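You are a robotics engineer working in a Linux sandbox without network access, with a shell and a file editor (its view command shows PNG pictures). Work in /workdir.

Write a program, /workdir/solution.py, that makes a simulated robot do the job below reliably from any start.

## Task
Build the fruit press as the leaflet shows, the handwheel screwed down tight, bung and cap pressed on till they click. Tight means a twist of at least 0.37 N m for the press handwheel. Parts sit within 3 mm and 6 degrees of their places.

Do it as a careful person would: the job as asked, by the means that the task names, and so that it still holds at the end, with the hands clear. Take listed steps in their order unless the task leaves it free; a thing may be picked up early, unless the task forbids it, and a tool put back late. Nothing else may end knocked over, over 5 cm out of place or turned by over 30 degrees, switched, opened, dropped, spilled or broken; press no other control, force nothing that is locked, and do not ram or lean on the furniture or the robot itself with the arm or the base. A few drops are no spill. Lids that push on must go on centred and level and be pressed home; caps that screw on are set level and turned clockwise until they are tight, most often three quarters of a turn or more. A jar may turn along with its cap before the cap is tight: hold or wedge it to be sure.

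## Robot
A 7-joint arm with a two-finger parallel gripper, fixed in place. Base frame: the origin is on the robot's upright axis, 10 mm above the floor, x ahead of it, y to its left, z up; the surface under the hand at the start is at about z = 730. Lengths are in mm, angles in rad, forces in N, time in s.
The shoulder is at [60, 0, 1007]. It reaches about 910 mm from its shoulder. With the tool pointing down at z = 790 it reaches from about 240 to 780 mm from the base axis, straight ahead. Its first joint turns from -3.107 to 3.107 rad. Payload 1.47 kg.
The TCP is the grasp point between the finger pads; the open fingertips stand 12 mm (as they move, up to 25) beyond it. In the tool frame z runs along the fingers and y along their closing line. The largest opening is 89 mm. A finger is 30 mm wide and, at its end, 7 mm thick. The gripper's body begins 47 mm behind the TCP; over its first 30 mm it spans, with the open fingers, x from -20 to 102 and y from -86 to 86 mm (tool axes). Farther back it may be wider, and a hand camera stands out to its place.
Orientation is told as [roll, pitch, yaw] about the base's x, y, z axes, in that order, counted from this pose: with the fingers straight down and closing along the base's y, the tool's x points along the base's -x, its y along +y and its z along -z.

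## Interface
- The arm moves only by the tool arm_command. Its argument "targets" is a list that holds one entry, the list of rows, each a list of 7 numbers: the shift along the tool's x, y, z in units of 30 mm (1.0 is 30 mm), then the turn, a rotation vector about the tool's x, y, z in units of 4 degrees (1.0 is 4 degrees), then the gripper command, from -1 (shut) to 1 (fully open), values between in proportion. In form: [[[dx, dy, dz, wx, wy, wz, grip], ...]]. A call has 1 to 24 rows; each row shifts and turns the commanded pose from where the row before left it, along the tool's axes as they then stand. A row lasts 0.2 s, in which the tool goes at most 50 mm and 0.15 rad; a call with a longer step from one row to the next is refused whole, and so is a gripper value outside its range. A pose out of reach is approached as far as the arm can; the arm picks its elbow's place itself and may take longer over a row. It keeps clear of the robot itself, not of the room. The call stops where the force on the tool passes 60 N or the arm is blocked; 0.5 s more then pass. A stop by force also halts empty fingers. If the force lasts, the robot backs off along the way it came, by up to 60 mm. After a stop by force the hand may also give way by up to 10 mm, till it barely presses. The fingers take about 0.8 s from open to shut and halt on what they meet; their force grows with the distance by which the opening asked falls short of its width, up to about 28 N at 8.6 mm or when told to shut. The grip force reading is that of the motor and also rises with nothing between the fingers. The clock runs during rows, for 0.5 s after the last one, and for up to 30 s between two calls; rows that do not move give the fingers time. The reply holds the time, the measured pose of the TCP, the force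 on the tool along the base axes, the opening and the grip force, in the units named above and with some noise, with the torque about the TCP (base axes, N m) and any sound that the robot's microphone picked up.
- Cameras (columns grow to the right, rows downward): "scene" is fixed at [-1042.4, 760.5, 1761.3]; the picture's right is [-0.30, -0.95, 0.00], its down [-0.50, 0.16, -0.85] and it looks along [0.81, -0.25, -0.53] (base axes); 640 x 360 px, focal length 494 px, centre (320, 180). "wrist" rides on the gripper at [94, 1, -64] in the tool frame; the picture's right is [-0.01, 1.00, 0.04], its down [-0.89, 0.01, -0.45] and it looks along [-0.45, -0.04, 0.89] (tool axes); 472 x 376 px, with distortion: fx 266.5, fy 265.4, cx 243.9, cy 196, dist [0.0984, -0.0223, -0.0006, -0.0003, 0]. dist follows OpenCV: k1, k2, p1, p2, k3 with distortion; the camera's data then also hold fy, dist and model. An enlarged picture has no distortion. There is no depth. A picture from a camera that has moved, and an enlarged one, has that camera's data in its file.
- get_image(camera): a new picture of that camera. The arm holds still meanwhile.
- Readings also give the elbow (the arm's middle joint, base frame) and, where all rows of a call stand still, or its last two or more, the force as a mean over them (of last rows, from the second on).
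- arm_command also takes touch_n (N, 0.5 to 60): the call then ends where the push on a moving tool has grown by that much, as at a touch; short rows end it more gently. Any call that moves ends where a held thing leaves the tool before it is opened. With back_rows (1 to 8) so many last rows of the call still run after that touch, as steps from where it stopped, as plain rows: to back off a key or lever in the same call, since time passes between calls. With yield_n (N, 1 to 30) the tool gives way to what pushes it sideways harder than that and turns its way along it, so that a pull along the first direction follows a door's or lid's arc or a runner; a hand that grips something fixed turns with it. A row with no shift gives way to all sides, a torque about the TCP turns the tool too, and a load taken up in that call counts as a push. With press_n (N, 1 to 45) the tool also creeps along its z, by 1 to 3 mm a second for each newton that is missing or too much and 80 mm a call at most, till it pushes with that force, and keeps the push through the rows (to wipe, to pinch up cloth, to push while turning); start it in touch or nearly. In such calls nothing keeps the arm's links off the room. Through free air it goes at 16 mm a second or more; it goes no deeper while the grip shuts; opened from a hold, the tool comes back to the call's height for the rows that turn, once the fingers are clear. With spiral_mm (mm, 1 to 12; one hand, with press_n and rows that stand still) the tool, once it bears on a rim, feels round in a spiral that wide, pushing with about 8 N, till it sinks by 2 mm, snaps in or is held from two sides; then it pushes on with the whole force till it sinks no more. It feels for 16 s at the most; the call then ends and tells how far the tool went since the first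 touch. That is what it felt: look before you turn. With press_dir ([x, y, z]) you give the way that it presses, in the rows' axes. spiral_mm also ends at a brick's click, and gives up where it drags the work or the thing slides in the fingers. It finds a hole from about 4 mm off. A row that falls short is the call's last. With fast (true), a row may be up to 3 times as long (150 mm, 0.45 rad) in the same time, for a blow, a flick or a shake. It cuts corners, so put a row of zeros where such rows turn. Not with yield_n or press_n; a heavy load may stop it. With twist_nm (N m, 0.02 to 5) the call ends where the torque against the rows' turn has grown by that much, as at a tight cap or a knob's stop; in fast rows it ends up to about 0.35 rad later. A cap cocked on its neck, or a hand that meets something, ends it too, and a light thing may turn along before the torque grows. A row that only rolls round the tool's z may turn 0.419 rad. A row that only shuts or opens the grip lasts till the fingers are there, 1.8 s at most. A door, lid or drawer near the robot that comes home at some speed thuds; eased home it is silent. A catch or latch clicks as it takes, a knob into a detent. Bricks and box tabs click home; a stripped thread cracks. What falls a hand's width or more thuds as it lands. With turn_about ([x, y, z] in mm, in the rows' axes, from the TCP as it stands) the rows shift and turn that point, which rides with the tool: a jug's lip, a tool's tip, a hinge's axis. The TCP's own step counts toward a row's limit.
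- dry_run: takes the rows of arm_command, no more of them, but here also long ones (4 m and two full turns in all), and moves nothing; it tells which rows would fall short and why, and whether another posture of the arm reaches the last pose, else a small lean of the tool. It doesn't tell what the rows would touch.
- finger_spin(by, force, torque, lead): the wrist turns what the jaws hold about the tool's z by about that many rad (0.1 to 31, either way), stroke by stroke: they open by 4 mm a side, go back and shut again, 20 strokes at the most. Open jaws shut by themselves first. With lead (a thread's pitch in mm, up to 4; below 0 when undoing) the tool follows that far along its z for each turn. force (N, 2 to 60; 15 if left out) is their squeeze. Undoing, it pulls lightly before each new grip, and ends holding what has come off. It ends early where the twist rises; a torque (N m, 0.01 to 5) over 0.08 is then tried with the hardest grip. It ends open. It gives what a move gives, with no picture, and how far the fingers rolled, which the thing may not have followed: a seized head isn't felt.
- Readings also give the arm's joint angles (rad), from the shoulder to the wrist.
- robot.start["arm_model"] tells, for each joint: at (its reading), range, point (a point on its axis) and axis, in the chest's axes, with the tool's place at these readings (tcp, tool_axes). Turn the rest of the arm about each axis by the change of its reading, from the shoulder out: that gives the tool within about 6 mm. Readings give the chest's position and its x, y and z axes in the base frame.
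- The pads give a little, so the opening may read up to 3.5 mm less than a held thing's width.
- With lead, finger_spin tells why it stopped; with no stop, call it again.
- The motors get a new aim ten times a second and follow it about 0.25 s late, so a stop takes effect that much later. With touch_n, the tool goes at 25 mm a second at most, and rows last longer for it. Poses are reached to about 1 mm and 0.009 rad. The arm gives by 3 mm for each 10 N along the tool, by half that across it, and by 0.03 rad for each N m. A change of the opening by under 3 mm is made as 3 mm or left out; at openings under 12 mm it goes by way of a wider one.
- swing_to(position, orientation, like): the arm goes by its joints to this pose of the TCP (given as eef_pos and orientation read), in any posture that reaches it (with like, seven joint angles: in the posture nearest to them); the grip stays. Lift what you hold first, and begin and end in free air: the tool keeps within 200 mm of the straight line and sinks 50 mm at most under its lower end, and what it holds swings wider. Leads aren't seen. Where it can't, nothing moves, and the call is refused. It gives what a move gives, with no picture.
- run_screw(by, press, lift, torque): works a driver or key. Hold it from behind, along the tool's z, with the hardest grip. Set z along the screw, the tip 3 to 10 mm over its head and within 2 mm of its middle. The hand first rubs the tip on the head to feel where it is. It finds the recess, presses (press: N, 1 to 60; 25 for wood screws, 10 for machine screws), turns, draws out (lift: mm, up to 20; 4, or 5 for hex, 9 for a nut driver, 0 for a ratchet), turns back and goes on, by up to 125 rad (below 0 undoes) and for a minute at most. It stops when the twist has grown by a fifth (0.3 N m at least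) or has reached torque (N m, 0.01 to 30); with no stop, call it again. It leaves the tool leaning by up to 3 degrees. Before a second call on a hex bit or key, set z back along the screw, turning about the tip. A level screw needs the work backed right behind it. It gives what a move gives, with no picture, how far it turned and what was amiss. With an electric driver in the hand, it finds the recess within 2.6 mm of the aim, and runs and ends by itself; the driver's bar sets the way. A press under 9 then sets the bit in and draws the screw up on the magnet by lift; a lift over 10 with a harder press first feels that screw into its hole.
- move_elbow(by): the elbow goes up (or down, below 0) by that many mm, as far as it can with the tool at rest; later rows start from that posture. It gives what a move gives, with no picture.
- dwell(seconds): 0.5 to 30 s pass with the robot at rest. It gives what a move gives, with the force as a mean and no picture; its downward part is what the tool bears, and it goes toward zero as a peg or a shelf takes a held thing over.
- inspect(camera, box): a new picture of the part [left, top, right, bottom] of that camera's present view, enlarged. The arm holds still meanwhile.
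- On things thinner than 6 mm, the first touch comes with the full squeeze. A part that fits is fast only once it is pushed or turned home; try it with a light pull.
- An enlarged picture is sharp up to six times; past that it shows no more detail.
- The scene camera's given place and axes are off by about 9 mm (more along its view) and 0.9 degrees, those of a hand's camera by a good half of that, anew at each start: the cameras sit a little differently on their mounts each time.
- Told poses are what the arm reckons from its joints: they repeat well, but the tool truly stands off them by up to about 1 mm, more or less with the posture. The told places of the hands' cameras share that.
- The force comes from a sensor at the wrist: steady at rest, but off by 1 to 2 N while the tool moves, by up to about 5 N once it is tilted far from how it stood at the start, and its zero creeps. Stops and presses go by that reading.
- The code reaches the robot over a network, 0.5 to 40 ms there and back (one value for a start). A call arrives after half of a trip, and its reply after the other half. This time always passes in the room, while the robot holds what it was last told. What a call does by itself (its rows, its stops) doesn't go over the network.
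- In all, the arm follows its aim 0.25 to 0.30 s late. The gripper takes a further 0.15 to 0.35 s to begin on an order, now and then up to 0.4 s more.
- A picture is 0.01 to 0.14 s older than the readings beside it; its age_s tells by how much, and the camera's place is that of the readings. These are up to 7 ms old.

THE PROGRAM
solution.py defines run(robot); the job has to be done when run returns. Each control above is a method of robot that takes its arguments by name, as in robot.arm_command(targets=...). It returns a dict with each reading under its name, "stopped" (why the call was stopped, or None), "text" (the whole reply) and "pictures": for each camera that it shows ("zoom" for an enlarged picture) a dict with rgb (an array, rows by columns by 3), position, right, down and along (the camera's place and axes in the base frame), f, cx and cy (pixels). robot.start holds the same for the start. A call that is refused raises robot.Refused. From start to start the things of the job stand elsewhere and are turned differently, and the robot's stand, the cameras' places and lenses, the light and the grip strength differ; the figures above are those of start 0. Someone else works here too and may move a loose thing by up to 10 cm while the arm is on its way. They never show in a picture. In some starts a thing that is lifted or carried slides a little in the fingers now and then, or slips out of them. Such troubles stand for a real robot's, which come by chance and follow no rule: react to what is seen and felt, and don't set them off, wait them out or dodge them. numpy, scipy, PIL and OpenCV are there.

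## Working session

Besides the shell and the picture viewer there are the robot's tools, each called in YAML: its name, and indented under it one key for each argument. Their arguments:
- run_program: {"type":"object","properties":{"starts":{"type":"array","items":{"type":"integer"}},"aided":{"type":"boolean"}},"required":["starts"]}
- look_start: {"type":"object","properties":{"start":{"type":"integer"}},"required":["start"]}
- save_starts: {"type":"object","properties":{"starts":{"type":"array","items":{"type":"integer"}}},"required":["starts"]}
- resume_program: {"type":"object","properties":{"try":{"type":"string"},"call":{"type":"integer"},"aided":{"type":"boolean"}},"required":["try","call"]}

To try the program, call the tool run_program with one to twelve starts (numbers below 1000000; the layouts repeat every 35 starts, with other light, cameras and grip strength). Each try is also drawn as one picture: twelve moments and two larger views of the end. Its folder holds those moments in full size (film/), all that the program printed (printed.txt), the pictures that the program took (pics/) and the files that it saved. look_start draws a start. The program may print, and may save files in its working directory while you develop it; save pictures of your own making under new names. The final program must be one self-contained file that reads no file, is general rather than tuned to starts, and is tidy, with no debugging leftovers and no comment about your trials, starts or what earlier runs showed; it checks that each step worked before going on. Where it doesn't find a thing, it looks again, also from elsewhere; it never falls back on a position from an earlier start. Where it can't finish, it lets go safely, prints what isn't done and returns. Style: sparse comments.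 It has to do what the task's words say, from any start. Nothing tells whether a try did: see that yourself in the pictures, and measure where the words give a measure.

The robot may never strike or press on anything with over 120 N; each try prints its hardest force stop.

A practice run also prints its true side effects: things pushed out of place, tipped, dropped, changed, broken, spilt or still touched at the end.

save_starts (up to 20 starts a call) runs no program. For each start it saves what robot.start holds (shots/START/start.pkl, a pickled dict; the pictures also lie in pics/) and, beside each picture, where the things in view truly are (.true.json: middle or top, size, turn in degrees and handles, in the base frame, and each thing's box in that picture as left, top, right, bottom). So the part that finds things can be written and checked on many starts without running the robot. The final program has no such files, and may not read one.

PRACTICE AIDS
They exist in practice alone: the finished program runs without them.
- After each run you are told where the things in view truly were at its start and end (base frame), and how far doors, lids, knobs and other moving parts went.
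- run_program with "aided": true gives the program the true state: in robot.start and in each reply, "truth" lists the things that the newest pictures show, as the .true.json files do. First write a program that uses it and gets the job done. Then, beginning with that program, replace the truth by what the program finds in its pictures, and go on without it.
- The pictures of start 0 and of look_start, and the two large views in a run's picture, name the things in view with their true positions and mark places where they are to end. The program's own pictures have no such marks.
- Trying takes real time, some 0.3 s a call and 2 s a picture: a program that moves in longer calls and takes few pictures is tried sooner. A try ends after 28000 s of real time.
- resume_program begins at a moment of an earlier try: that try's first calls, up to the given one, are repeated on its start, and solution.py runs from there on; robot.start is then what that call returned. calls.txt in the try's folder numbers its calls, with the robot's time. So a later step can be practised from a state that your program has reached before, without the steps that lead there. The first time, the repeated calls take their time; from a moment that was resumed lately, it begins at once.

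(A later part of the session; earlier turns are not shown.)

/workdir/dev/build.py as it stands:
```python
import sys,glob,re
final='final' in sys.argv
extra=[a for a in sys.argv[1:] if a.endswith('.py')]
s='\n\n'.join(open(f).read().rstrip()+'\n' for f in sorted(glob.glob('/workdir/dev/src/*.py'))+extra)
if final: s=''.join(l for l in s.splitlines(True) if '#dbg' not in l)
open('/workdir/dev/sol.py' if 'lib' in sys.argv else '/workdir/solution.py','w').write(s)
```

```bash
cd /workdir; cat dev/src/h_handler.py dev/src/z_dbg.py
```

```text
Grasp = collections.namedtuple("Grasp", "tool width opening cost")

# For upright parts: the width between the pads, the height of the fingertips, and the hand's leans in degrees.
GRIPS = {
    "bung": (20.5, 20, (0,)), "drain grid": (23.6, 7.5, (38,)), "pressing plate": (34.8, 43, (35, 41)),
    "block": (51.4, 6, (35, 43, 50)), "thrust ring": (34, 2, (0, 30, 45)), "handwheel": (50.1, 4, (0,)),
    "cap": (21.3, 6, (0,)), "stave": (10, 77, (25,)), "hoop": (15.3, 14.5, (0,)),
}
UPRIGHT, LYING, ON_EDGE = [np.eye(3)], [turn([0, np.pi / 2, 0])], [turn([np.pi / 2, 0, 0])]
RESTS = {"bung": LYING + UPRIGHT, "cap": UPRIGHT + LYING, "stave": LYING + ON_EDGE + UPRIGHT}
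FOUND = 0.05
FAR_LEANS = (0, 20, 35, 45, 52)


def pinch(point, yaw, lean, width, inset=12.0):
    """The tool pose that has point on the fingertips' edge, near its low corner."""
    axes = hand_axes(yaw, lean)
    return Pose(point - axes @ [-inset * np.clip(lean / 0.43, -1, 1), 0, fingertip(width)], axes)


def grasps(thing, leans=None):
    """Ways to take an upright part, with the tool's pose in the part's frame."""
    width, height, own_leans = GRIPS[thing.kind]
    width, height = width * thing.size, height * thing.size
    yaws = np.linspace(0, 2 * np.pi, SYMMETRY.get(thing.kind, 24), endpoint=False)
    for (rank, lean), yaw in itertools.product(enumerate(leans or own_leans), yaws):
        if thing.kind == "stave":
            tools = [pinch(height * UP, yaw + np.pi / 2, lean * DEG, width, 0)]
        elif thing.kind == "hoop":
            tools = [pinch(height * UP + side * thing.size * heading(yaw + np.pi / 2), yaw, lean * DEG, width) for side in (-61.2, 61.2)]
        else:
            tools = [pinch(height * UP, yaw, lean * DEG, width)]
        for tool, slack in itertools.product(tools, (14, 7)):
            yield Grasp(tool + UP * max(0, 2 - lowest_tip(tool, width)), width, width + slack, rank + 7 / slack)


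def lying_grasps(thing):
    """Ways to take a part that lies on its side: across it, or by its ends."""
    axis = thing.pose.R[:, 2]
    along, length = np.arctan2(axis[1], axis[0]), 2 * thing.bounds.half[2] * thing.size
    corners = thing.at(thing.frame)
    leans = [(lean, 0) for lean in (57, 45, -33, 0, 30, 15, 6)] + [(0, bank) for bank in (-10, -3, 3, 10)]
    for quarter, (lean, bank), share, slack in itertools.product(range(4), leans, (0.6, 0.7, 0.8, 0.9), (14, 7)):
        if quarter % 2 and (length > 60 or share > 0.6 or bank) or length > 60 and abs(bank) > 3:
            continue
        yaw = along + quarter * np.pi / 2
        width = np.ptp(corners @ heading(yaw + np.pi / 2))
        point = thing.pose @ [0, 0, length * (0.5 if quarter % 2 else share)]
        drop = thing.middle[2] - corners[:, 2].min() - 2
        tool = Pose(point, turn(bank * DEG * heading(yaw))) @ pinch(-drop * UP, yaw, lean * DEG, width, 15)
        tool += tool.R[:, 2] * (lowest_tip(tool, width + slack) - point[2] + drop) * bool(bank)
        yield Grasp(thing.pose.inv() @ tool, width, width + slack, 7 / slack + 3 * share + 3 * (quarter % 2) + 2 * bool(bank))


def lowest_tip(tool, opening):
    return (tool @ (CORNERS * [15, opening / 2 + 7, 0] + fingertip(opening) * UP))[:, 2].min()


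def turned(pose, count):
    return [pose @ Pose(R=yawed(2 * np.pi * k / count)) for k in range(count)]


class Handler(Mover):
    """Picks parts up and puts them down."""

    def graded_reliefs(self, without):
        """Reliefs with ever smaller margins, each with the cost of coming that close."""
        return [(cost, self.bench.relief(margin, without)) for cost, margin in ((0, 8), (1, 4), (3, 2), (8, 0))]

    def awkwardness(self, pose, openings, reliefs):
        """A cost for working at this pose; infinite where the hand cannot be."""
        if not in_reach(pose):
            return np.inf
        cloud = self.cloud(pose, *openings)
        tight = next((cost for cost, relief in reliefs if relief.overlap(cloud) <= 0), np.inf)
        straight_wrist = 3 * np.clip(0.5 - upright_posture(pose)[5], 0, 0.6)
        return tight + straight_wrist + 0.2 * to_arm_coordinates(pose)[3] ** 2 + max(0, abs(stretch(pose) - 430) - 185) / 15

    def plan(self, thing, options, goals, ignore=()):
        """The best grasp that can bring thing to one of the goals, and that goal; or None."""
        around, there = self.graded_reliefs([thing]), self.graded_reliefs([thing, *ignore])
        options = [(g.cost + self.awkwardness(thing.pose @ g.tool, (g.width, g.opening), around), g) for g in options]
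        plans = []
        for cost, grasp in sorted(options, key=lambda option: option[0]):
            if cost == np.inf or len({id(plan[1]) for plan in plans}) > 5:
                break
            for goal in goals:
                total = cost + self.awkwardness(goal @ grasp.tool, (grasp.width, grasp.width + 7), there)
                if total < np.inf:
                    plans.append((total, grasp, goal))
        refused = set()
        for total, grasp, goal in sorted(plans, key=lambda plan: plan[0]):
            if len(refused) > 8 or refused & {id(grasp), id(goal)}:
                continue
            if not self.can_reach(thing.pose @ grasp.tool):
                refused.add(id(grasp))
            elif not self.can_reach(goal @ grasp.tool):
                refused.add(id(goal))
            else:
                print("   plan %.1f" % total, to_arm_coordinates(thing.pose @ grasp.tool), to_arm_coordinates(goal @ grasp.tool))  #dbg
                return grasp, goal
        return None

    def others(self, thing):
        return [other for other in self.bench.things if other is not thing and apart(other.middle, thing.middle) < 200]

    def check_place(self, thing):
        """Refines where a part is from a close look, just before it is gripped."""
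        view = self.camera.zoom(thing.middle, thing.radius + 12)
        seen, twin = thing.copy(), thing.end_for_end()
        turns = thing.kind in SYMMETRY or thing.lying
        loose = freedom(level=2, height=0.6, yaw=0.08 * turns, tilt=0.015 * (thing.kind == "stave"), growth=0.01)
        support = fit(seen, [view], loose, (7, 3, 1.5), self.others(thing))
        print("   check", thing.kind, "%.2f" % support, seen.middle - thing.middle, "yaw %.1f tilt %.1f s %.3f" % (np.linalg.norm(turn_vector(seen.pose.R @ thing.pose.R.T)) / DEG, seen.pose.tilt / DEG, seen.size / thing.size), "twin %.2f" % fit(twin.copy(), [view], loose, (7, 3, 1.5), self.others(thing)) if thing.lying else "")  #dbg
        dump("check", [view], [seen], self.others(thing))  #dbg
        if support < (0.15 if thing.faint else 0.36):
            raise Missing(f"the {thing.kind} does not show where it was")
        if thing.lying and fit(twin, [view], loose, (7, 3, 1.5), self.others(thing)) > support + 0.03:
            thing.pose = thing.end_for_end().pose
            raise Trouble(f"the {thing.kind} lies the other way round")
        thing.pose = Pose(thing.pose.p, seen.pose.R)
        thing.pose += (seen.middle - thing.middle) * [1, 1, 0]

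    def look_for(self, thing, near):
        """Finds a part again that was moved or has fallen."""
        bench = self.bench
        near = near * [1, 1, 0] + bench.table * UP
        views = [self.camera.zoom(near, 170) for _ in self.standpoints(near, 330, [(1.2, 0.3), (0, 0), (-1.2, 0.3)])]
        for everywhere in (False, True):
            edges = self.table_edges(self.scan(azimuth(bench.base.pose.p), 80 * DEG)) if everywhere else EdgeMap(views, near - 190, near + 190, bench.table)
            found = [bench.spot(thing.kind, edges, rest, 0.0, [thing]) for rest in RESTS.get(thing.kind, UPRIGHT)]
            score, seen = max(found, key=lambda entry: entry[0])
            print("   look_for", thing.kind, ["%.2f" % f[0] for f in found], seen.middle, seen.middle - near)  #dbg
            dump("look", views, [seen])  #dbg
            if score > FOUND:
                thing.faint = apart(seen.middle, thing.middle) < 4
                thing.pose = seen.pose
                return
        raise Trouble(f"the {thing.kind} cannot be found")

    def table_edges(self, tiles):
        middle = azimuth(self.bench.base.pose.p)
        reach = np.array([polar(middle + angle, radius, 0) for angle in np.linspace(-1.3, 1.3, 9) for radius in (200, 950)])
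        return EdgeMap(tiles, reach.min(0), reach.max(0), self.bench.table, 2.0)

    def take(self, thing, grasp):
        arm = self.arm
        clear = np.ptp(thing.at(thing.frame)[:, 2]).clip(0, 22) + 4
        self.go(thing.pose @ grasp.tool + (clear + 22) * UP, grasp.opening)
        self.check_place(thing)
        pose = thing.pose @ grasp.tool
        arm.follow([pose + clear * UP], 12)
        if arm.feel(-clear * UP, 5) and arm.pose.p[2] > pose.p[2] + 2:
            raise Missing(f"the fingers met something beside the {thing.kind}")
        arm.jaws(0)
        print("   grip w %.1f of %.1f" % (arm.width, grasp.width), pose.inv() @ arm.pose.p, arm.force)  #dbg
        if not -4.5 < arm.width - grasp.width < 2.5:
            arm.jaws(grasp.opening)
            raise Missing(f"the fingers did not close on the {thing.kind}")
        self.held, self.hold = thing, grasp.tool.inv() + (arm.pose.inv() @ pose.p) * [1, 0, 1]

    def check_hold(self):
        """Measures how the held part sits in the fingers."""
        thing, tool = self.held, self.arm.pose
        thing.pose = tool @ self.hold
        view = self.camera.zoom(thing.middle, thing.radius + 15)
        x, y, z = tool.R.T
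        lever, sag = thing.pose.p - tool @ [0, 0, 18], 0.03 if thing.kind == "hoop" else 0.003
        loose = np.array([np.r_[shift + np.cross(spin, lever), spin, 0] for shift, spin in (
            (x, 0 * x), (z, 0 * x), (0 * x, 0.04 * y), (0.3 * y, 0 * x), (0 * x, sag * x), (0 * x, 0.003 * z))])
        loose = np.vstack([loose, freedom(growth=0.01)])
        seen, slid = thing.copy(), thing.copy()
        support = fit(seen, [view], loose, (6, 3, 1.5), self.others(thing))
        loose[:3] *= 4
        if thing.kind != "stave" and fit(slid, [view], loose, (16, 7, 3, 1.5), self.others(thing)) > support + 0.04:
            seen = slid
            print("   SLID")  #dbg
        print("   hold", "%.2f" % support, "foot", (seen.pose.p - thing.pose.p) @ yawed(tool.yaw), "turn", turn_vector(seen.pose.R @ thing.pose.R.T) @ tool.R / DEG, "s %.3f" % (seen.size / thing.size))  #dbg
        dump("hold", [view], [seen], self.others(thing))  #dbg
        thing.pose = seen.pose
        self.hold = tool.inv() @ seen.pose

    def let_go(self, pose, slack=8):
        self.held.pose, self.held = pose, None
        self.arm.jaws(self.arm.width + slack)
        self.arm.follow([self.arm.aim + 12 * UP], 4)
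        with contextlib.suppress(OutOfReach):
            self.rise(self.bench.relief(12).overlap(self.cloud(self.arm.aim, self.arm.width)))

    def clear_spots(self, thing):
        """Roomy places on the table, well within reach."""
        bench = self.bench
        grid = level_grid(bench.base.pose.p - 600, bench.base.pose.p + 600, 5, bench.table)
        room = bench.room(grid, [thing]).ravel() - thing.bounds.half[:2].max()
        grid = grid.reshape(-1, 3)
        inside = np.array([cv2.pointPolygonTest(bench.extent, p[:2], True) for p in grid])
        awkward = abs(apart(grid, SHOULDER) - 530)
        merit = room.clip(None, 75) + 0.4 * inside.clip(None, 70) - 0.2 * awkward - 0.04 * apart(grid, thing.middle)
        merit[(room < 12) | (awkward > 165) | (inside < 20)] = -np.inf
        while merit.max() > -np.inf:
            spot = grid[merit.argmax()]
            merit[apart(grid, spot) < 70] = -np.inf
            yield spot

    def set_down(self, goal):
        self.go(goal @ self.hold.inv() + 14 * UP)
        self.check_hold()
        self.arm.follow([goal @ self.hold.inv() + 6 * UP], 8)
        if not self.arm.feel(-12 * UP, 3, 1.5):
            raise Trouble(f"the {self.held.kind} did not meet the table")
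        print("   down", (self.arm.pose @ self.hold).p - goal.p)  #dbg
        self.let_go(goal)

    def put_aside(self):
        """Stands the held part on a clear patch of the table."""
        reliefs = [(0, self.bench.relief(4, [self.held]))]
        goals = [goal for spot in itertools.islice(self.clear_spots(self.held), 3) for goal in turned(Pose(spot), 12)]
        self.set_down(min(goals, key=lambda goal: self.awkwardness(goal @ self.hold.inv() + 3 * UP, [self.arm.width + 8], reliefs)))

    def rearrange(self, thing):
        """Stands a part up, or brings it to where it is easier to take."""
        options = list(lying_grasps(thing) if thing.lying else grasps(thing, FAR_LEANS))
        spots = list(itertools.islice(self.clear_spots(thing), 6))
        choices = (turned(Pose(spot), 12) for spot in spots)
        if thing.lying:
            choices = itertools.chain(choices, (self.handy_lies(thing, spot) for spot in spots))
        for goals in choices:
            plan = goals and self.plan(thing, options, goals)
            if plan:
                self.take(thing, plan[0])
                return self.set_down(plan[1])
        raise OutOfReach(f"the hand cannot get at the {thing.kind}")

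    def handy_lies(self, thing, spot):
        """Ways for a part to lie at a spot with room for the hand to stand it up."""
        lowest = thing.at(thing.frame)[:, 2].min()
        level = thing.pose + -np.r_[thing.middle[:2], lowest]
        reliefs, lies = [(0, self.bench.relief(2, [thing]))], []
        for place in turned(Pose(spot), 16):
            twin = thing.copy(place @ level)
            if any(g.tool.R[2, 2] < -0.8 and self.awkwardness(twin.pose @ g.tool + 2 * UP, [g.opening], reliefs) < 3
                   for g in lying_grasps(twin)):
                lies.append(twin.pose)
        return lies

    def fetch(self, thing, goals, ignore=()):
        """Takes a part so that it can go to one of the goals, and returns that goal."""
        if np.any(np.abs(self.arm.reply["joint angles"][2::2]) > (1.2, 1.5, 2)):
            self.go_neutral()
        for _ in range(5):
            plan = not thing.lying and self.plan(thing, grasps(thing), goals, ignore)
            if plan:
                self.take(thing, plan[0])
                return plan[1]
            self.rearrange(thing)
        raise Trouble(f"no grip was found for the {thing.kind}")
import pickle, time, traceback  #dbg
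DUMPS = []  #dbg
def dump(tag, views, things, others=()):  #dbg
    pack = lambda ts: [(t.kind, t.pose.p, t.pose.R, t.size) for t in ts]  #dbg
    DUMPS.append(tag); pickle.dump(([dict(rgb=v.rgb, f=v.f, c=v.centre, p=v.camera.p, R=v.camera.R, clear=np.packbits(v.clear), tp=v.tool.p, tR=v.tool.R) for v in views], pack(things), pack(others)), open("d%03d_%s_%s.pkl" % (len(DUMPS), tag, things[0].kind.replace(" ", "")), "wb"))  #dbg
def save_state(b, name):  #dbg
    pickle.dump(([(t.kind, t.pose.p, t.pose.R, t.size) for t in b.bench.things], b.bench.table, b.bench.extent, b.camera.correction.p, b.camera.correction.R, b.camera.lens, b.camera.told_mount.p, b.camera.told_mount.R), open(name, "wb"))  #dbg
def load_state(robot, name):  #dbg
    T, table, extent, cp, cR, lens, mp, mR = pickle.load(open(name, "rb")); robot.start["pictures"] = {"wrist": lens}  #dbg
    b = Builder(robot); B = b.bench; B.things = [Thing(k, Pose(p, R), s) for k, p, R, s in T]; B.base = B.things[0]; B.size = B.base.size; B.table = table; B.extent = extent  #dbg
    b.camera.correction = Pose(cp, cR); b.camera.told_mount = Pose(mp, mR); b.arm.grip = b.arm.width / 44.5 - 1; return b  #dbg
def final_report(b):  #dbg
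    if b.held or not b.bench.base: return  #dbg
    c = b.seat(123).p  #dbg
    try: [dump("end", [b.camera.zoom(c, 110)], b.bench.things) for _ in b.standpoints(c, 300, [(1.6, .4), (0, 0)])]; print("END", b.seat(0).p, b.bench.size, b.bench.base.pose.yaw / DEG)  #dbg
    except Trouble as t: print("report", t)  #dbg
```

```bash
cd /workdir; cat dev/src/i_steps.py
```

```text
PARTS = ("full rack", "hoop", "pressing plate", "block", "block", "handwheel", "thrust ring", "bung", "cap", "drain grid")
ORDER = ("bung", "drain grid", *["stave"] * 10, "hoop", "pressing plate", "block", "block", "thrust ring", "handwheel", "cap")
STACK = (49, 109, 129, 149)
PITCH, WHEEL_SEAT, ROLL_LIMIT = 6.0, 157.0, 2.3
TIGHT, WIND_UP = 0.37, 8.5  # N m, and N m per rad once the handwheel bears
PROBES = [radius * heading(2 * np.pi * np.arange(count) / count) for radius, count in ((0, 1), (0, 1), (1.4, 6), (2.8, 12))]


class Builder(Handler):
    def take_stock(self):
        """Finds every part, and has a closer look at those that show faintly."""
        bench, doubtful = self.bench, []
        edges = self.table_edges(self.size_up_base())
        for kind in PARTS:
            score, thing = bench.spot(kind, edges, RESTS.get(kind, UPRIGHT)[0])
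            print(kind, "%.2f" % score, thing.middle)  #dbg
            bench.things.append(thing)
            doubtful += [thing] * bool(score < 1.6 * FOUND)
        for thing in doubtful:
            self.look_for(thing, thing.middle)
        rack, = bench.all("full rack")
        bench.things.remove(rack)
        bench.things.append(Thing("rack", rack.pose, bench.size))
        bench.things += [Thing("stave", Pose(rack.at(slot), rack.pose.R), bench.size) for slot in RACK_SLOTS]
        bench.extent = cv2.convexHull(np.vstack([thing.at(thing.frame)[:, :2] for thing in bench.things]).astype(np.float32))

    def seat(self, height, radius=0.0, angle=0.0):
        base = self.bench.base
        return Pose(base.at(radius * heading(angle) + height * UP), base.pose.R @ yawed(angle))

    def base_shift(self, view):
        """How the base shows in a view against where it is thought to be."""
        base, seen = self.bench.base, self.bench.base.copy()
        support = fit(seen, [view], freedom(level=1.5, height=0.3, yaw=0.004), (5, 2.5, 1.5), self.others(base))
        print("   base", "%.2f" % support, (seen.pose.p - base.pose.p) @ yawed(self.arm.pose.yaw), "%.2f" % (wrap(seen.pose.yaw - base.pose.yaw) / DEG))  #dbg
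        dump("base", [view], [seen], self.others(base))  #dbg
        if support < 0.25:
            raise BaseMoved("the base does not show where it was")
        return seen.pose @ base.pose.inv()

    def find_base_again(self):
        bench, near = self.bench, self.seat(FLOOR).p
        views = [self.camera.zoom(near, 220) for _ in self.standpoints(near, 400, [(1.2, 0.3), (0, 0), (-1.2, 0.3)])]
        bench.move_base(bench.find_base(views, reddest_disc(views, bench.table + 45)).pose @ bench.base.pose.inv())

    def line_up(self, goal, gap):
        """Hovers over a goal on the base, and returns the tool pose for it as the hand camera sees it."""
        self.go(goal @ self.hold.inv() + gap * UP)
        self.check_hold()
        return self.base_shift(self.camera.zoom(self.seat(60).p, 115)) @ goal @ self.hold.inv()

    def engage(self, mouth, depth, force, gap=14):
        """Feels the held part into, or onto, what begins at the pose mouth."""
        arm = self.arm
        for offsets in PROBES:
            tool, clear = self.line_up(mouth, gap), 12
            arm.follow([tool + gap * UP, tool + clear * UP], 14)
            for offset in offsets:
                arm.follow([tool + offset + clear * UP], 5)
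                arm.feel(-(clear + depth) * UP, force, 1.5)
                print("   probe", offset, arm.pose.p[2] >= tool.p[2] - 0.6 * depth, (arm.pose.p - tool.p) @ yawed(tool.yaw), arm.force)  #dbg
                if arm.pose.p[2] < tool.p[2] - 0.6 * depth:
                    return
                clear = arm.pose.p[2] - tool.p[2] + 6
                arm.follow([tool + offset + clear * UP], 8)
        raise Trouble(f"the {self.held.kind} would not go in")

    def set_on(self, mouth, depth):
        """Lowers the held part onto what begins at the pose mouth, and returns the tool pose for that."""
        arm = self.arm
        tool = self.line_up(mouth, 14)
        arm.follow([tool + 6 * UP], 5)
        arm.feel(-(6 + depth) * UP, 4.5, 1.2)
        print("   started", arm.pose.p - tool.p)  #dbg
        return tool

    def lower(self, height, force, beyond=4):
        """Lowers the held part till it bears, and returns how far its foot is above that height."""
        foot = lambda: (self.arm.pose @ self.hold).p[2] - height
        for extra in (0, 2, 5):
            if foot() < 8 or not self.arm.feel(-(foot() - 4) * UP, force + extra):
                self.arm.feel(-(foot() + beyond) * UP, force + extra, 1.5)
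            print("   lower %.1f" % foot(), self.arm.force)  #dbg
            if foot() < 2.5:
                break
        return foot()

    def thread(self, thing, seat):
        """Slides a part down the spindle."""
        top = self.seat(SPINDLE_TOP)
        deepest = {"drain grid": top + -100 * UP, "pressing plate": seat + 6 * UP}.get(thing.kind, seat)
        goal = self.fetch(thing, turned(deepest, 24))
        self.engage(Pose(top.p, goal.R), 6, 5)
        if self.lower(deepest.p[2], 6, 4 * (deepest is seat)) > 5:
            raise Trouble(f"the {thing.kind} does not go down")
        self.let_go(Pose(seat.p, goal.R))

    def set_stave(self, thing, seat):
        goal = self.fetch(thing, turned(seat, 2), [self.bench.base, *self.bench.all("stave")])
        self.engage(goal + (SOCKET_TOP - FLOOR) * thing.size * UP, 7, 8, 88)
        if self.lower(seat.p[2], 5) > 5:
            raise Trouble("the stave does not go down")
        self.let_go(goal)

    def set_hoop(self, thing, seat):
        """Lowers the hoop as far as the inner finger allows; it clings to the staves, so is not lifted again."""
        arm = self.arm
        goal = self.fetch(thing, turned(seat, 20), [self.bench.base, *self.bench.all("stave")])
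        tool = self.line_up(Pose(self.seat(STAVE_TOP).p, goal.R), 10)
        arm.follow([tool + 3.5 * UP], 5)
        arm.feel(-(self.fingertip_height() - 1.5) * UP, 10, 1.5)
        print("   hoop released at %.1f" % self.fingertip_height(), arm.force)  #dbg
        self.let_go(goal, 14)

    def settle_hoop(self, thing, seat):
        for force in (15, 15, 25, 35):
            level = self.press_hoop(force)
            self.centre_hoop()
            self.right_staves()
            if level and np.linalg.norm(self.hoop_offset()[0]) < 3 and self.centre_hoop():
                return
        raise Trouble(f"the {thing.kind} does not sit level and centred")

    def recheck_hoop(self, thing, seat):
        if np.linalg.norm(self.hoop_offset()[0]) > 1.9 and not self.centre_hoop():
            raise Trouble(f"the {thing.kind} has pushed the hoop off centre")

    def fingertip_height(self):
        return (self.arm.pose @ [0, 0, fingertip(0)] - self.seat(STAVE_TOP).p)[2]

    def press_flange(self, point, force):
        """Bears on the hoop with the shut fingers."""
        self.go(pinch(point + 24 * UP, azimuth(point), 0, 0), 0)
        self.arm.feel(-25 * UP, 2, 1.5)
        print("   touch %.1f" % self.fingertip_height(), end="")  #dbg
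        self.arm.press(force)

    def press_hoop(self, force):
        """Presses on four sides, and tells whether the hoop is down."""
        centre, heights = self.seat(STAVE_TOP).p, []
        for angle in azimuth(centre) + np.array([0, 2, 1, 3]) * np.pi / 2:
            self.press_flange(centre + 61 * self.bench.size * heading(angle), force)
            self.arm.ease()
            heights.append(self.fingertip_height())
            self.arm.follow([self.arm.aim + 10 * UP], 4)
        print("   pressed", np.array(heights))  #dbg
        return np.ptp(heights) < 1.5 and np.mean(heights) < 4

    def centre_hoop(self):
        """Nudges the hoop to the middle from outside, and tells whether it is there."""
        arm = self.arm
        for beyond in (1, 1.4, 2, 2.5, 2.5):
            offset, centre = self.hoop_offset()
            if np.linalg.norm(offset) < 1.3:
                return True
            out = unit(offset)
            yaw = azimuth(centre) + wrap(2 * (np.arctan2(out[1], out[0]) - azimuth(centre))) / 2
            start = pinch(centre - 5 * UP + (69 * self.bench.size + 15 + 12) * out, yaw, 0, 0)
            self.go(start + 30 * UP, 0)
            arm.feel(-30 * UP, 3)
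            touched = arm.feel(-(12 + beyond) * out, 9, 1.2)
            print("   nudge", touched, arm.force)  #dbg
            arm.follow([start], 4)
        return np.linalg.norm(self.hoop_offset()[0]) < 2.3

    def right_staves(self):
        """Squeezes each stave against the hoop, which brings back any that leans inward."""
        arm, bench, width = self.arm, self.bench, 16.5 * self.bench.size
        reliefs = self.graded_reliefs(bench.all("stave") + bench.all("hoop"))
        for angle in np.arange(10) * np.pi / 5:
            spot = self.seat(STAVE_TOP - 8, 60.5, angle)
            poses = [pinch(spot.p, spot.yaw + side * np.pi / 2, lean * DEG, width) for side in (-1, 1) for lean in (30, 38)]
            pose = min(poses, key=lambda pose: self.awkwardness(pose, [width + 24], reliefs))
            self.go(pose + 24 * UP, width + 24)
            if arm.feel(-24 * UP, 4, 3) and arm.pose.p[2] > pose.p[2] + 4:
                raise Trouble("the fingers do not get over the hoop")
            arm.jaws(width)
            print("   pinch %.1f" % (arm.width - width), arm.force @ spot.R)  #dbg
            arm.jaws(width + 18)
            arm.follow([pose + 24 * UP], 6)

    def hoop_offset(self):
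        """How far the hoop is from the base's middle, and that middle."""
        for _ in self.standpoints(self.seat(HOOP_SEAT).p, 250, [(0, 0), (1.5, 0), (-1.5, 0)]):
            seat = self.base_shift(self.camera.zoom(self.seat(60).p, 115)) @ self.seat(HOOP_SEAT)
            hoop, views = Thing("hoop", seat, self.bench.size), [self.camera.zoom(seat.p, 85)]
            support = fit(hoop, views, freedom(level=2, height=0.5, growth=0.01), (8, 4, 1.5))
            print("   hoop %.2f" % support, hoop.pose.p - seat.p)  #dbg
            dump("peek", views, self.bench.all("stave") + [hoop], self.bench.things)  #dbg
            if support > 0.22:
                return (hoop.pose.p - seat.p) * [1, 1, 0], seat.p
        raise Missing("the hoop does not show on the staves")

    def start_fit(self, thing, seat):
        """Sets the bung or the cap on its seat, as far as the pads can push it."""
        arm = self.arm
        goal = self.fetch(thing, turned(seat, 24))
        arm.heard = ""
        tool = self.set_on(goal + 9.5 * thing.size * UP, 4)
        arm.press(15, 10)
        print(arm.pose.p - tool.p, arm.force)  #dbg
        arm.ease()
        self.let_go(tool @ self.hold + (arm.pose.p - tool.p) * UP)

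    def press_home(self, thing, seat):
        """Presses on a part's top with the shut fingers until it snaps in."""
        arm, top = self.arm, thing.at(2 * thing.bounds.middle)
        reliefs = self.graded_reliefs([thing])
        pose = min((pinch(top, yaw, 0, 0) for yaw in np.arange(0, 360, 10) * DEG),
                   key=lambda pose: self.awkwardness(pose + -4 * UP, [0], reliefs))
        self.go(pose + 12 * UP, 0)
        if not arm.feel(-22 * UP, 3, 1.5):
            raise Missing(f"the {thing.kind} is not on its seat")
        print("   top %.1f" % ((arm.pose.p[2] - 25.5 - self.bench.base.pose.p[2]) / thing.size), end=" ")  #dbg
        for force in range(15, 50, 5):
            arm.press(force, 6)
            print(force, arm.pose.p - pose.p, end=" ")  #dbg
            if "snap" in arm.heard:
                break
        else:
            arm.feel(-5 * UP, 12, 0.5)
        arm.ease()
        thing.pose += (arm.pose.p - pose.p) * UP
        print("top %.1f" % ((arm.pose.p[2] - 25.5 - self.bench.base.pose.p[2]) / thing.size))  #dbg
        arm.follow([arm.aim + 12 * UP], 4)
        if "snap" not in arm.heard:
            raise (Unseated if thing.pose.p[2] > seat.p[2] + 7 else Trouble)(f"the {thing.kind} does not snap in")

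    def start_wheel(self, thing, seat):
        """Turns the wheel onto the spindle until the thread holds it."""
        arm = self.arm
        goal = self.fetch(thing, turned(seat, 24))
        for _ in range(3):
            tool = self.set_on(Pose(self.seat(SPINDLE_TOP).p, goal.R), 4)
            arm.press(3)
            thing.pose = tool @ self.hold + (arm.pose.p - tool.p) * UP
            self.turn_wheel(min(1.5, ROLL_LIMIT + 0.5 - arm.reply["joint angles"][6]), 0.1, 0.2)
            if arm.pose.p[2] < tool.p[2] - 4 or arm.feel(5 * UP, 3, 1):
                return self.let_go(thing.pose, 14)
        raise Trouble("the handwheel does not take the thread")

    def screw_wheel(self, thing, seat):
        axis = thing.pose.p
        self.feel_wheel(thing)
        self.fetch(thing, [thing.pose])
        thing.pose += (axis - thing.pose.p) * [1, 1, 0]
        try:
            self.regrip_wheel()
            self.screw_down(thing)
            self.tighten_wheel()
        finally:
            self.let_go(thing.pose, 22)

    def feel_wheel(self, wheel):
        """Finds the wheel's height on the spindle by touch."""
        arm, yaw = self.arm, azimuth(wheel.pose.p)
        pose = pinch(wheel.at([0, 0, 18]) + 23 * heading(yaw + np.pi / 2), yaw, 0, 0)
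        self.go(pose + 9 * UP, 0)
        if not arm.feel((self.seat(WHEEL_SEAT - 15).p - wheel.pose.p) * UP, 2, 1.5):
            raise Missing("the handwheel is not on the spindle")
        wheel.pose += (arm.pose.p - pose.p) * UP
        print("   felt", arm.pose.p - pose.p, "%.1f" % ((wheel.pose.p[2] - self.bench.base.pose.p[2]) / wheel.size))  #dbg
        arm.follow([arm.aim + 10 * UP], 4)

    def turn_wheel(self, angle, pace, twist):
        """Turns the held wheel clockwise by pace a row, and tells whether the twist stopped it."""
        arm, wheel = self.arm, self.held
        start, lead = arm.pose, PITCH * wheel.size / (2 * np.pi)
        screwed = lambda a: Pose(wheel.pose.p - lead * a * UP, yawed(-a)) @ Pose(-wheel.pose.p)
        rows = arm.rows([screwed(a) @ arm.aim for a in np.linspace(0, angle, int(angle / pace) + 2)[1:]], 30, 0.145)
        why = arm.send(rows, press_n=2, twist_nm=twist)
        arm.resync_loaded()
        done = angle / 2 + wrap(start.yaw - arm.pose.yaw - angle / 2)
        wheel.pose = screwed(done) @ wheel.pose
        if start.p[2] - arm.pose.p[2] < lead * done - 1.5:
            wheel.pose += UP * (lead * done - start.p[2] + arm.pose.p[2])
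        print("   turn %.0f" % (done / DEG), "%.1f" % ((wheel.pose.p[2] - self.bench.base.pose.p[2]) / wheel.size), (arm.pose @ self.hold).p - wheel.pose.p, arm.force, arm.reply["moment"][2])  #dbg
        return bool(why)

    def regrip_wheel(self):
        """Opens, rolls back by as many knobs as the wrist allows and shuts again."""
        arm, wheel = self.arm, self.held
        grasp = next(grasps(wheel))
        arm.jaws(grasp.width + 22)
        knobs = int((arm.reply["joint angles"][6] + ROLL_LIMIT) / (np.pi / 3))
        first = round(wrap(arm.pose.yaw - (wheel.pose @ grasp.tool).yaw) / (np.pi / 3))
        poses = [wheel.pose @ Pose(R=yawed((first + k) * np.pi / 3)) @ grasp.tool for k in range(knobs + 1)]
        arm.follow(poses)
        arm.follow(poses[-1:])
        self.idle_twist = arm.twist
        arm.jaws(0)
        self.hold = poses[-1].inv() @ wheel.pose
        print("   regrip %.1f" % (arm.width - grasp.width), arm.pose.p - poses[-1].p, arm.force)  #dbg

    def screw_down(self, wheel):
        """Runs the wheel down its thread, the last of the way slowly, until it bears."""
        arm, seat = self.arm, self.seat(WHEEL_SEAT).p[2]
        for _ in range(16):
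            if arm.reply["joint angles"][6] > ROLL_LIMIT - 0.7:
                self.regrip_wheel()
            room = ROLL_LIMIT - arm.reply["joint angles"][6]
            free = (wheel.pose.p[2] - seat - 1.5) / (PITCH * wheel.size) * 2 * np.pi
            stiff = self.turn_wheel(min(free, room), 0.14, 0.2) if free > 0.2 else self.turn_wheel(room, 0.02, 0.18)
            if stiff and free < 2:
                return
        raise Trouble("the handwheel does not run down")

    def tighten_wheel(self):
        """Turns on briskly till the twist holds, bearing down so that the base keeps its grip on the table."""
        arm = self.arm
        for force in (10, 14, 18):
            width, twists = arm.width, [0, 0, 0]
            arm.press(force)
            z = arm.pose.p[2]  #dbg
            for _ in range(8):
                arm.press(force, 1, np.clip((TIGHT + 0.3 - twists[-1]) / WIND_UP, 0.2 * DEG, 3.5 * DEG))
                twists = twists[1:] + [arm.twist - self.idle_twist]
                print("%.2f/%.1f/%.0fN/%.1f" % (twists[-1], arm.width - width, arm.force[2], arm.pose.p[2] - z), end=" ")  #dbg
                if np.median(twists) > TIGHT + 0.13 or arm.width > width + 1.5:
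                    break
            print("tight", arm.reply["t"])  #dbg
            arm.ease()
            self.held.pose = Pose(self.held.pose.p, yawed((arm.pose @ self.hold).yaw + (arm.width - width) / 21))
            if np.median(twists) > TIGHT + 0.06:
                return
            self.regrip_wheel()
        raise Trouble("the handwheel does not get tight")

    def sits_at(self, thing, seat):
        """Looks whether a part that left the fingers has fallen into its place."""
        seen = thing.copy(seat)
        views = [self.camera.zoom(seen.middle, seen.radius + 12) for _ in self.standpoints(seen.middle, 260, [(1.6, 0.25), (-1.6, 0.25)])]
        support = fit(seen, views, freedom(level=1, height=1), (3, 1.5), [other for other in self.others(seen) if other is not thing])
        print("   sits_at %.2f" % support, seen.pose.p - seat.p)  #dbg
        dump("sits", views, [seen], self.others(seen))  #dbg
        return support > 0.35

    def fit_part(self, thing, where, place, finish=None):
        """Places a part and makes it fast, setting about it anew after a mishap."""
        placed, mishap, last_seen = False, None, None
        for _ in range(6):
            try:
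                if self.held:
                    self.put_aside()
                if isinstance(mishap, OutOfReach):
                    self.go_neutral()
                if isinstance(mishap, BaseMoved):
                    self.find_base_again()
                seat = self.seat(*where)
                if last_seen is not None:
                    placed = apart(last_seen, seat.p) < 15 and self.sits_at(thing, seat)
                    if placed:
                        thing.pose = seat
                    else:
                        self.look_for(thing, last_seen)
                    last_seen = None
                if not placed:
                    place(thing, seat)
                    placed = True
                return finish and finish(thing, seat)
            except Trouble as trouble:
                print(f"{thing.kind}: {trouble}")
                mishap = trouble
                if isinstance(trouble, Dropped):
                    self.held, last_seen = None, self.arm.pose @ self.hold @ thing.bounds.middle
                elif isinstance(trouble, Missing):
                    last_seen = thing.middle
                elif isinstance(trouble, Unseated):
                    placed = False
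        raise mishap

    def steps(self):
        """For each part in the leaflet's order: the part, its seat, how it is placed and how it is made fast."""
        parts = self.bench.all
        yield parts("bung")[0], (DRAIN_TOP - 9, DRAIN_RADIUS), self.start_fit, self.press_home
        yield parts("drain grid")[0], (FLOOR,), self.thread
        for k, stave in enumerate(sorted(parts("stave"), key=lambda stave: apart(stave.middle, self.seat(0).p))):
            yield stave, (FLOOR, SOCKET_RADIUS, k * np.pi / 5), self.set_stave
        yield parts("hoop")[0], (HOOP_SEAT,), self.set_hoop, self.settle_hoop
        yield parts("pressing plate")[0], (STACK[0],), self.thread, self.recheck_hoop
        for part, height in zip(parts("block") + parts("thrust ring"), STACK[1:]):
            yield part, (height,), self.thread
        yield parts("handwheel")[0], (SPINDLE_TOP - 8,), self.start_wheel, self.screw_wheel
        yield parts("cap")[0], (SPINDLE_TOP - 10,), self.start_fit, self.press_home

    def stand_clear(self):
        """Puts down whatever is held, and takes the hand up and away."""
        if self.held:
            try:
                self.put_aside()
            except Trouble:
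                self.arm.feel(-400 * UP, 3)
                self.let_go(self.arm.pose @ self.hold)
        self.go_neutral()


def run(robot):
    builder, undone = Builder(robot), list(ORDER)
    try:
        builder.take_stock()
        for step in builder.steps():
            print(step[0].kind.split()[-1], builder.arm.reply["t"]); save_state(builder, "s%02d.pkl" % (len(ORDER) - len(undone)))  #dbg
            builder.fit_part(*step)
            undone.pop(0)
    except (Trouble, robot.Refused) as trouble:
        print(f"Stopped: {trouble}. Not fitted: {', '.join(undone)}.")
    final_report(builder)  #dbg
    try:
        builder.stand_clear()
    except (Trouble, robot.Refused) as trouble:
        print(f"The hand could not be taken clear: {trouble}.")
    print(" " * 2900)  #dbg
```

```bash
cd /workdir; python3 dev/build.py; cat dev/lg.sh dev/data.py dev/e17.py dev/dv.py; df -h . | tail -1
```

```text
#!/bin/bash
# brief log: steps, troubles
for r in "$@"; do python3 /workdir/dev/lg.py $r; done
import sys,json,glob,pickle,time,os
sys.path.insert(0,'/workdir/dev')
os.system('python3 /workdir/dev/build.py lib')
from sol import *
from show import grid,gam
def loadpic(f):
    p=json.load(open(f[:-4]+'.json')); p['rgb']=cv2.imread(f)[...,::-1].copy(); return p
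def truth(i):
    T={}
    for c in ('scene','wrist'):
        for t in json.load(open(f'/workdir/shots/{i%35}/pics/000_{c}.true.json'))['things']: T[(t['name'],tuple(t['centre']))]=t
    return list(T.values())
def runviews(run,width=89):
    n=int(run.split('start')[-1]); s=pickle.load(open(f'/workdir/shots/{n}/start.pkl','rb'))
    class R: start=s
    cam=HandCamera(Arm(R)); V=[]
    for f in sorted(glob.glob(run+'/pics/*zoom.png')):
        v=View(loadpic(f),Pose()); v.tool=v.told@cam.told_mount.inv(); v.name=f.split('/')[-1][:3]
        for so in finger_solids(width): v.hide(v.tool@so.corners(7))
        V.append(v)
    return V,s
def survey(n):
    run=sorted(glob.glob(f'/workdir/runs/01[5-9]_start{n}'))[-1]; V,s=runviews(run); V=[v for v in V]
    k=sum(1 for v in V if v.f<1.3*s['pictures']['wrist']['f']); wide,zoom,tiles=V[0:2*k:2],V[1:2*k:2],V[2*k:]
    c,_=reddest_disc([View(s['pictures']['scene'],Pose())],785)
    if not os.path.exists(run+'/cal.pkl'):
        co,z=calibrate(wide+tiles,c,740.); pickle.dump((co.p,co.R,z),open(run+'/cal.pkl','wb'))
    p,R,z=pickle.load(open(run+'/cal.pkl','rb'))
    for v in V: v.camera=v.told@Pose(p,R)
    return wide,zoom,tiles,c,z
def mosaic(V,lo,hi,pitch,z):
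    g=level_grid(lo,hi,pitch,z); o=0;n=1e-9
    for v in V:
        t,u=v.sample(g); w=(u/(50+apart(g,v.camera.p))**4*1e8)[...,None]; o=o+t*w; n=n+w
    return gam(np.clip(np.exp(o/n)-20,0,255),.8)
def overlay(v,things,scale=2,others=(),g=.7,crop=None):
    im=cv2.resize(gam(v.rgb,g),None,fx=scale,fy=scale,interpolation=cv2.INTER_CUBIC)
    for t in things:
        p,a=t.outline(v.camera.p,2.0,[o for o in others if o is not t])
        for u in (v.project(p)+.5)*scale-.5:
            x,y=int(round(u[0])),int(round(u[1]))
            if 0<=x<im.shape[1] and 0<=y<im.shape[0]: im[y,x]=(0,255,255)
    if crop:
        u=(v.project(things[0].middle)*scale).astype(int); im=np.pad(im,((crop,crop),(crop,crop),(0,0)))[max(u[1],0):u[1]+2*crop,max(u[0],0):u[0]+2*crop]
    return im
def getbase(n):
    wide,zoom,tiles,c,z=survey(n)
    c,_=reddest_disc(wide,z+45)
    em=EdgeMap(zoom,c-140,c+140,z)
    near=apart(em.grid,c)<25
    sc,b=max((em.candidates(Thing('base',Pose(),s),[0],1,near)[0] for s in np.arange(.9,1.09,.01)),key=lambda f:f[0])
    sc2,b=em.candidates(Thing('base',Pose(),b.size),np.arange(0,360,2)*DEG,1,near)[0]
    b.q=fit(b,zoom,freedom(2,.5,0,.03,.01))
    return wide,zoom,tiles,b,z
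GOOD=[n for n in range(35) if n not in (6,9,16,24,29,34)]
def loadfound(n): return [Thing(k,Pose(p,R),s) for k,p,R,s in pickle.load(open(f'/tmp/found{n}.pkl','rb'))]
def seeing(V,t): return sorted([v for v in V if v.sample(t.at(t.bounds.corners())[None])[1].all()],key=lambda v:apart(v.camera.p,t.middle))
def crop(v,p,r,size=110):
    u=v.project(p); h=v.f*r/np.linalg.norm(p-v.camera.p); k=size/2/h
    return gam(cv2.warpAffine(v.rgb,np.array([[k,0,size/2-k*u[0]],[0,k,size/2-k*u[1]]]),(size,size),flags=cv2.INTER_CUBIC),.7)
def loadbench(n):
    B=Bench.__new__(Bench); B.things=loadfound(n); B.base=B.things[0]; B.size=B.base.size; B.table=B.things[1].pose.p[2]; return B
def loaddump(f):
    V,T,O=pickle.load(open(f,'rb')); vs=[]
    for d in V:
        v=View(dict(rgb=d['rgb'],f=d['f'],cx=d['c'][0]+.5,cy=d['c'][1]+.5,position=d['p'],right=d['R'][:,0],down=d['R'][:,1],along=d['R'][:,2]),Pose())
        v.clear=np.unpackbits(d['clear'])[:v.clear.size].reshape(v.clear.shape); v.tool=Pose(d['tp'],d['tR']); vs.append(v)
    un=lambda ts:[Thing(k,Pose(p,R),s) for k,p,R,s in ts]
    return vs,un(T),un(O)


def run(robot):
    b = Builder(robot); arm = b.arm
    b.take_stock(); B = b.bench
    rnd = np.random.default_rng(int(abs(B.base.pose.p[0]) * 10))
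    S = list(b.steps()); k = rnd.integers(0, 6)
    def drop(step):
        thing, seat = step[0], b.seat(*step[1])
        if thing.kind == "stave": goals, ig, up = turned(seat, 2), [B.base, *B.all("stave")], 100
        else: goals, ig, up = turned(b.seat(SPINDLE_TOP), 24), [], 10
        goal = b.fetch(thing, goals, ig)
        poses = b.route(goal @ b.hold.inv() + up * UP, [arm.width])
        b.rise(poses[0].p[2] - arm.aim.p[2])
        rows = arm.rows(poses[1:], 34, 0.14)
        n = int(rnd.uniform(0.05, 1 if thing.kind == "stave" else 0.7) * len(rows)) + 1
        rows = rows[:n]
        for r in rows[-3:]: r[6] = min(1, (arm.width + 12) / 44.5 - 1)
        try: arm.send(rows)
        except Dropped: pass
        arm.resync(); near = arm.pose @ b.hold @ thing.bounds.middle; b.held = None; B.things.remove(thing)
        print("DROP", thing.kind, n, near - B.table * UP)
        near = near * [1, 1, 0] + B.table * UP; thing.pose = Pose(near)
        views = [b.camera.zoom(near, 180) for _ in b.standpoints(near, 340, [(2.3, .3), (.8, .3), (0, 0), (-.8, .3), (-2.3, .3)])]
        dump("drop", views, [thing], B.things)
    try:
        b.fit_part(*S[1])
        for s in S[2:2 + k]: b.fit_part(*s)
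        for i in [2 + k] + list(rnd.permutation([12, 13, 14, 16, 17, 18])[:3]):
            try: drop(S[i])
            except Trouble as t:
                print("trouble", t)
                if b.held: arm.jaws(60); b.held = None
                b.go_neutral()
    except Trouble as t: print("end", t)
    print(" " * 2900)
# dv.py run cols scale pattern...
from data import *
ims=[];L=[]
for pat in sys.argv[4:]:
    for f in sorted(glob.glob(f'/workdir/runs/{sys.argv[1]}/d*{pat}*.pkl')):
        V,T,O=loaddump(f)
        for v in V:
            v.rgb=v.rgb.copy(); v.rgb[...,2][v.clear==0]|=64
            ims.append(overlay(v,T,float(sys.argv[3]),O)); L.append(f.split('/')[-1][:-4])
grid(ims,int(sys.argv[2]),labels=L)
/dev/vda        252G  4.9G   77G   6% /
```

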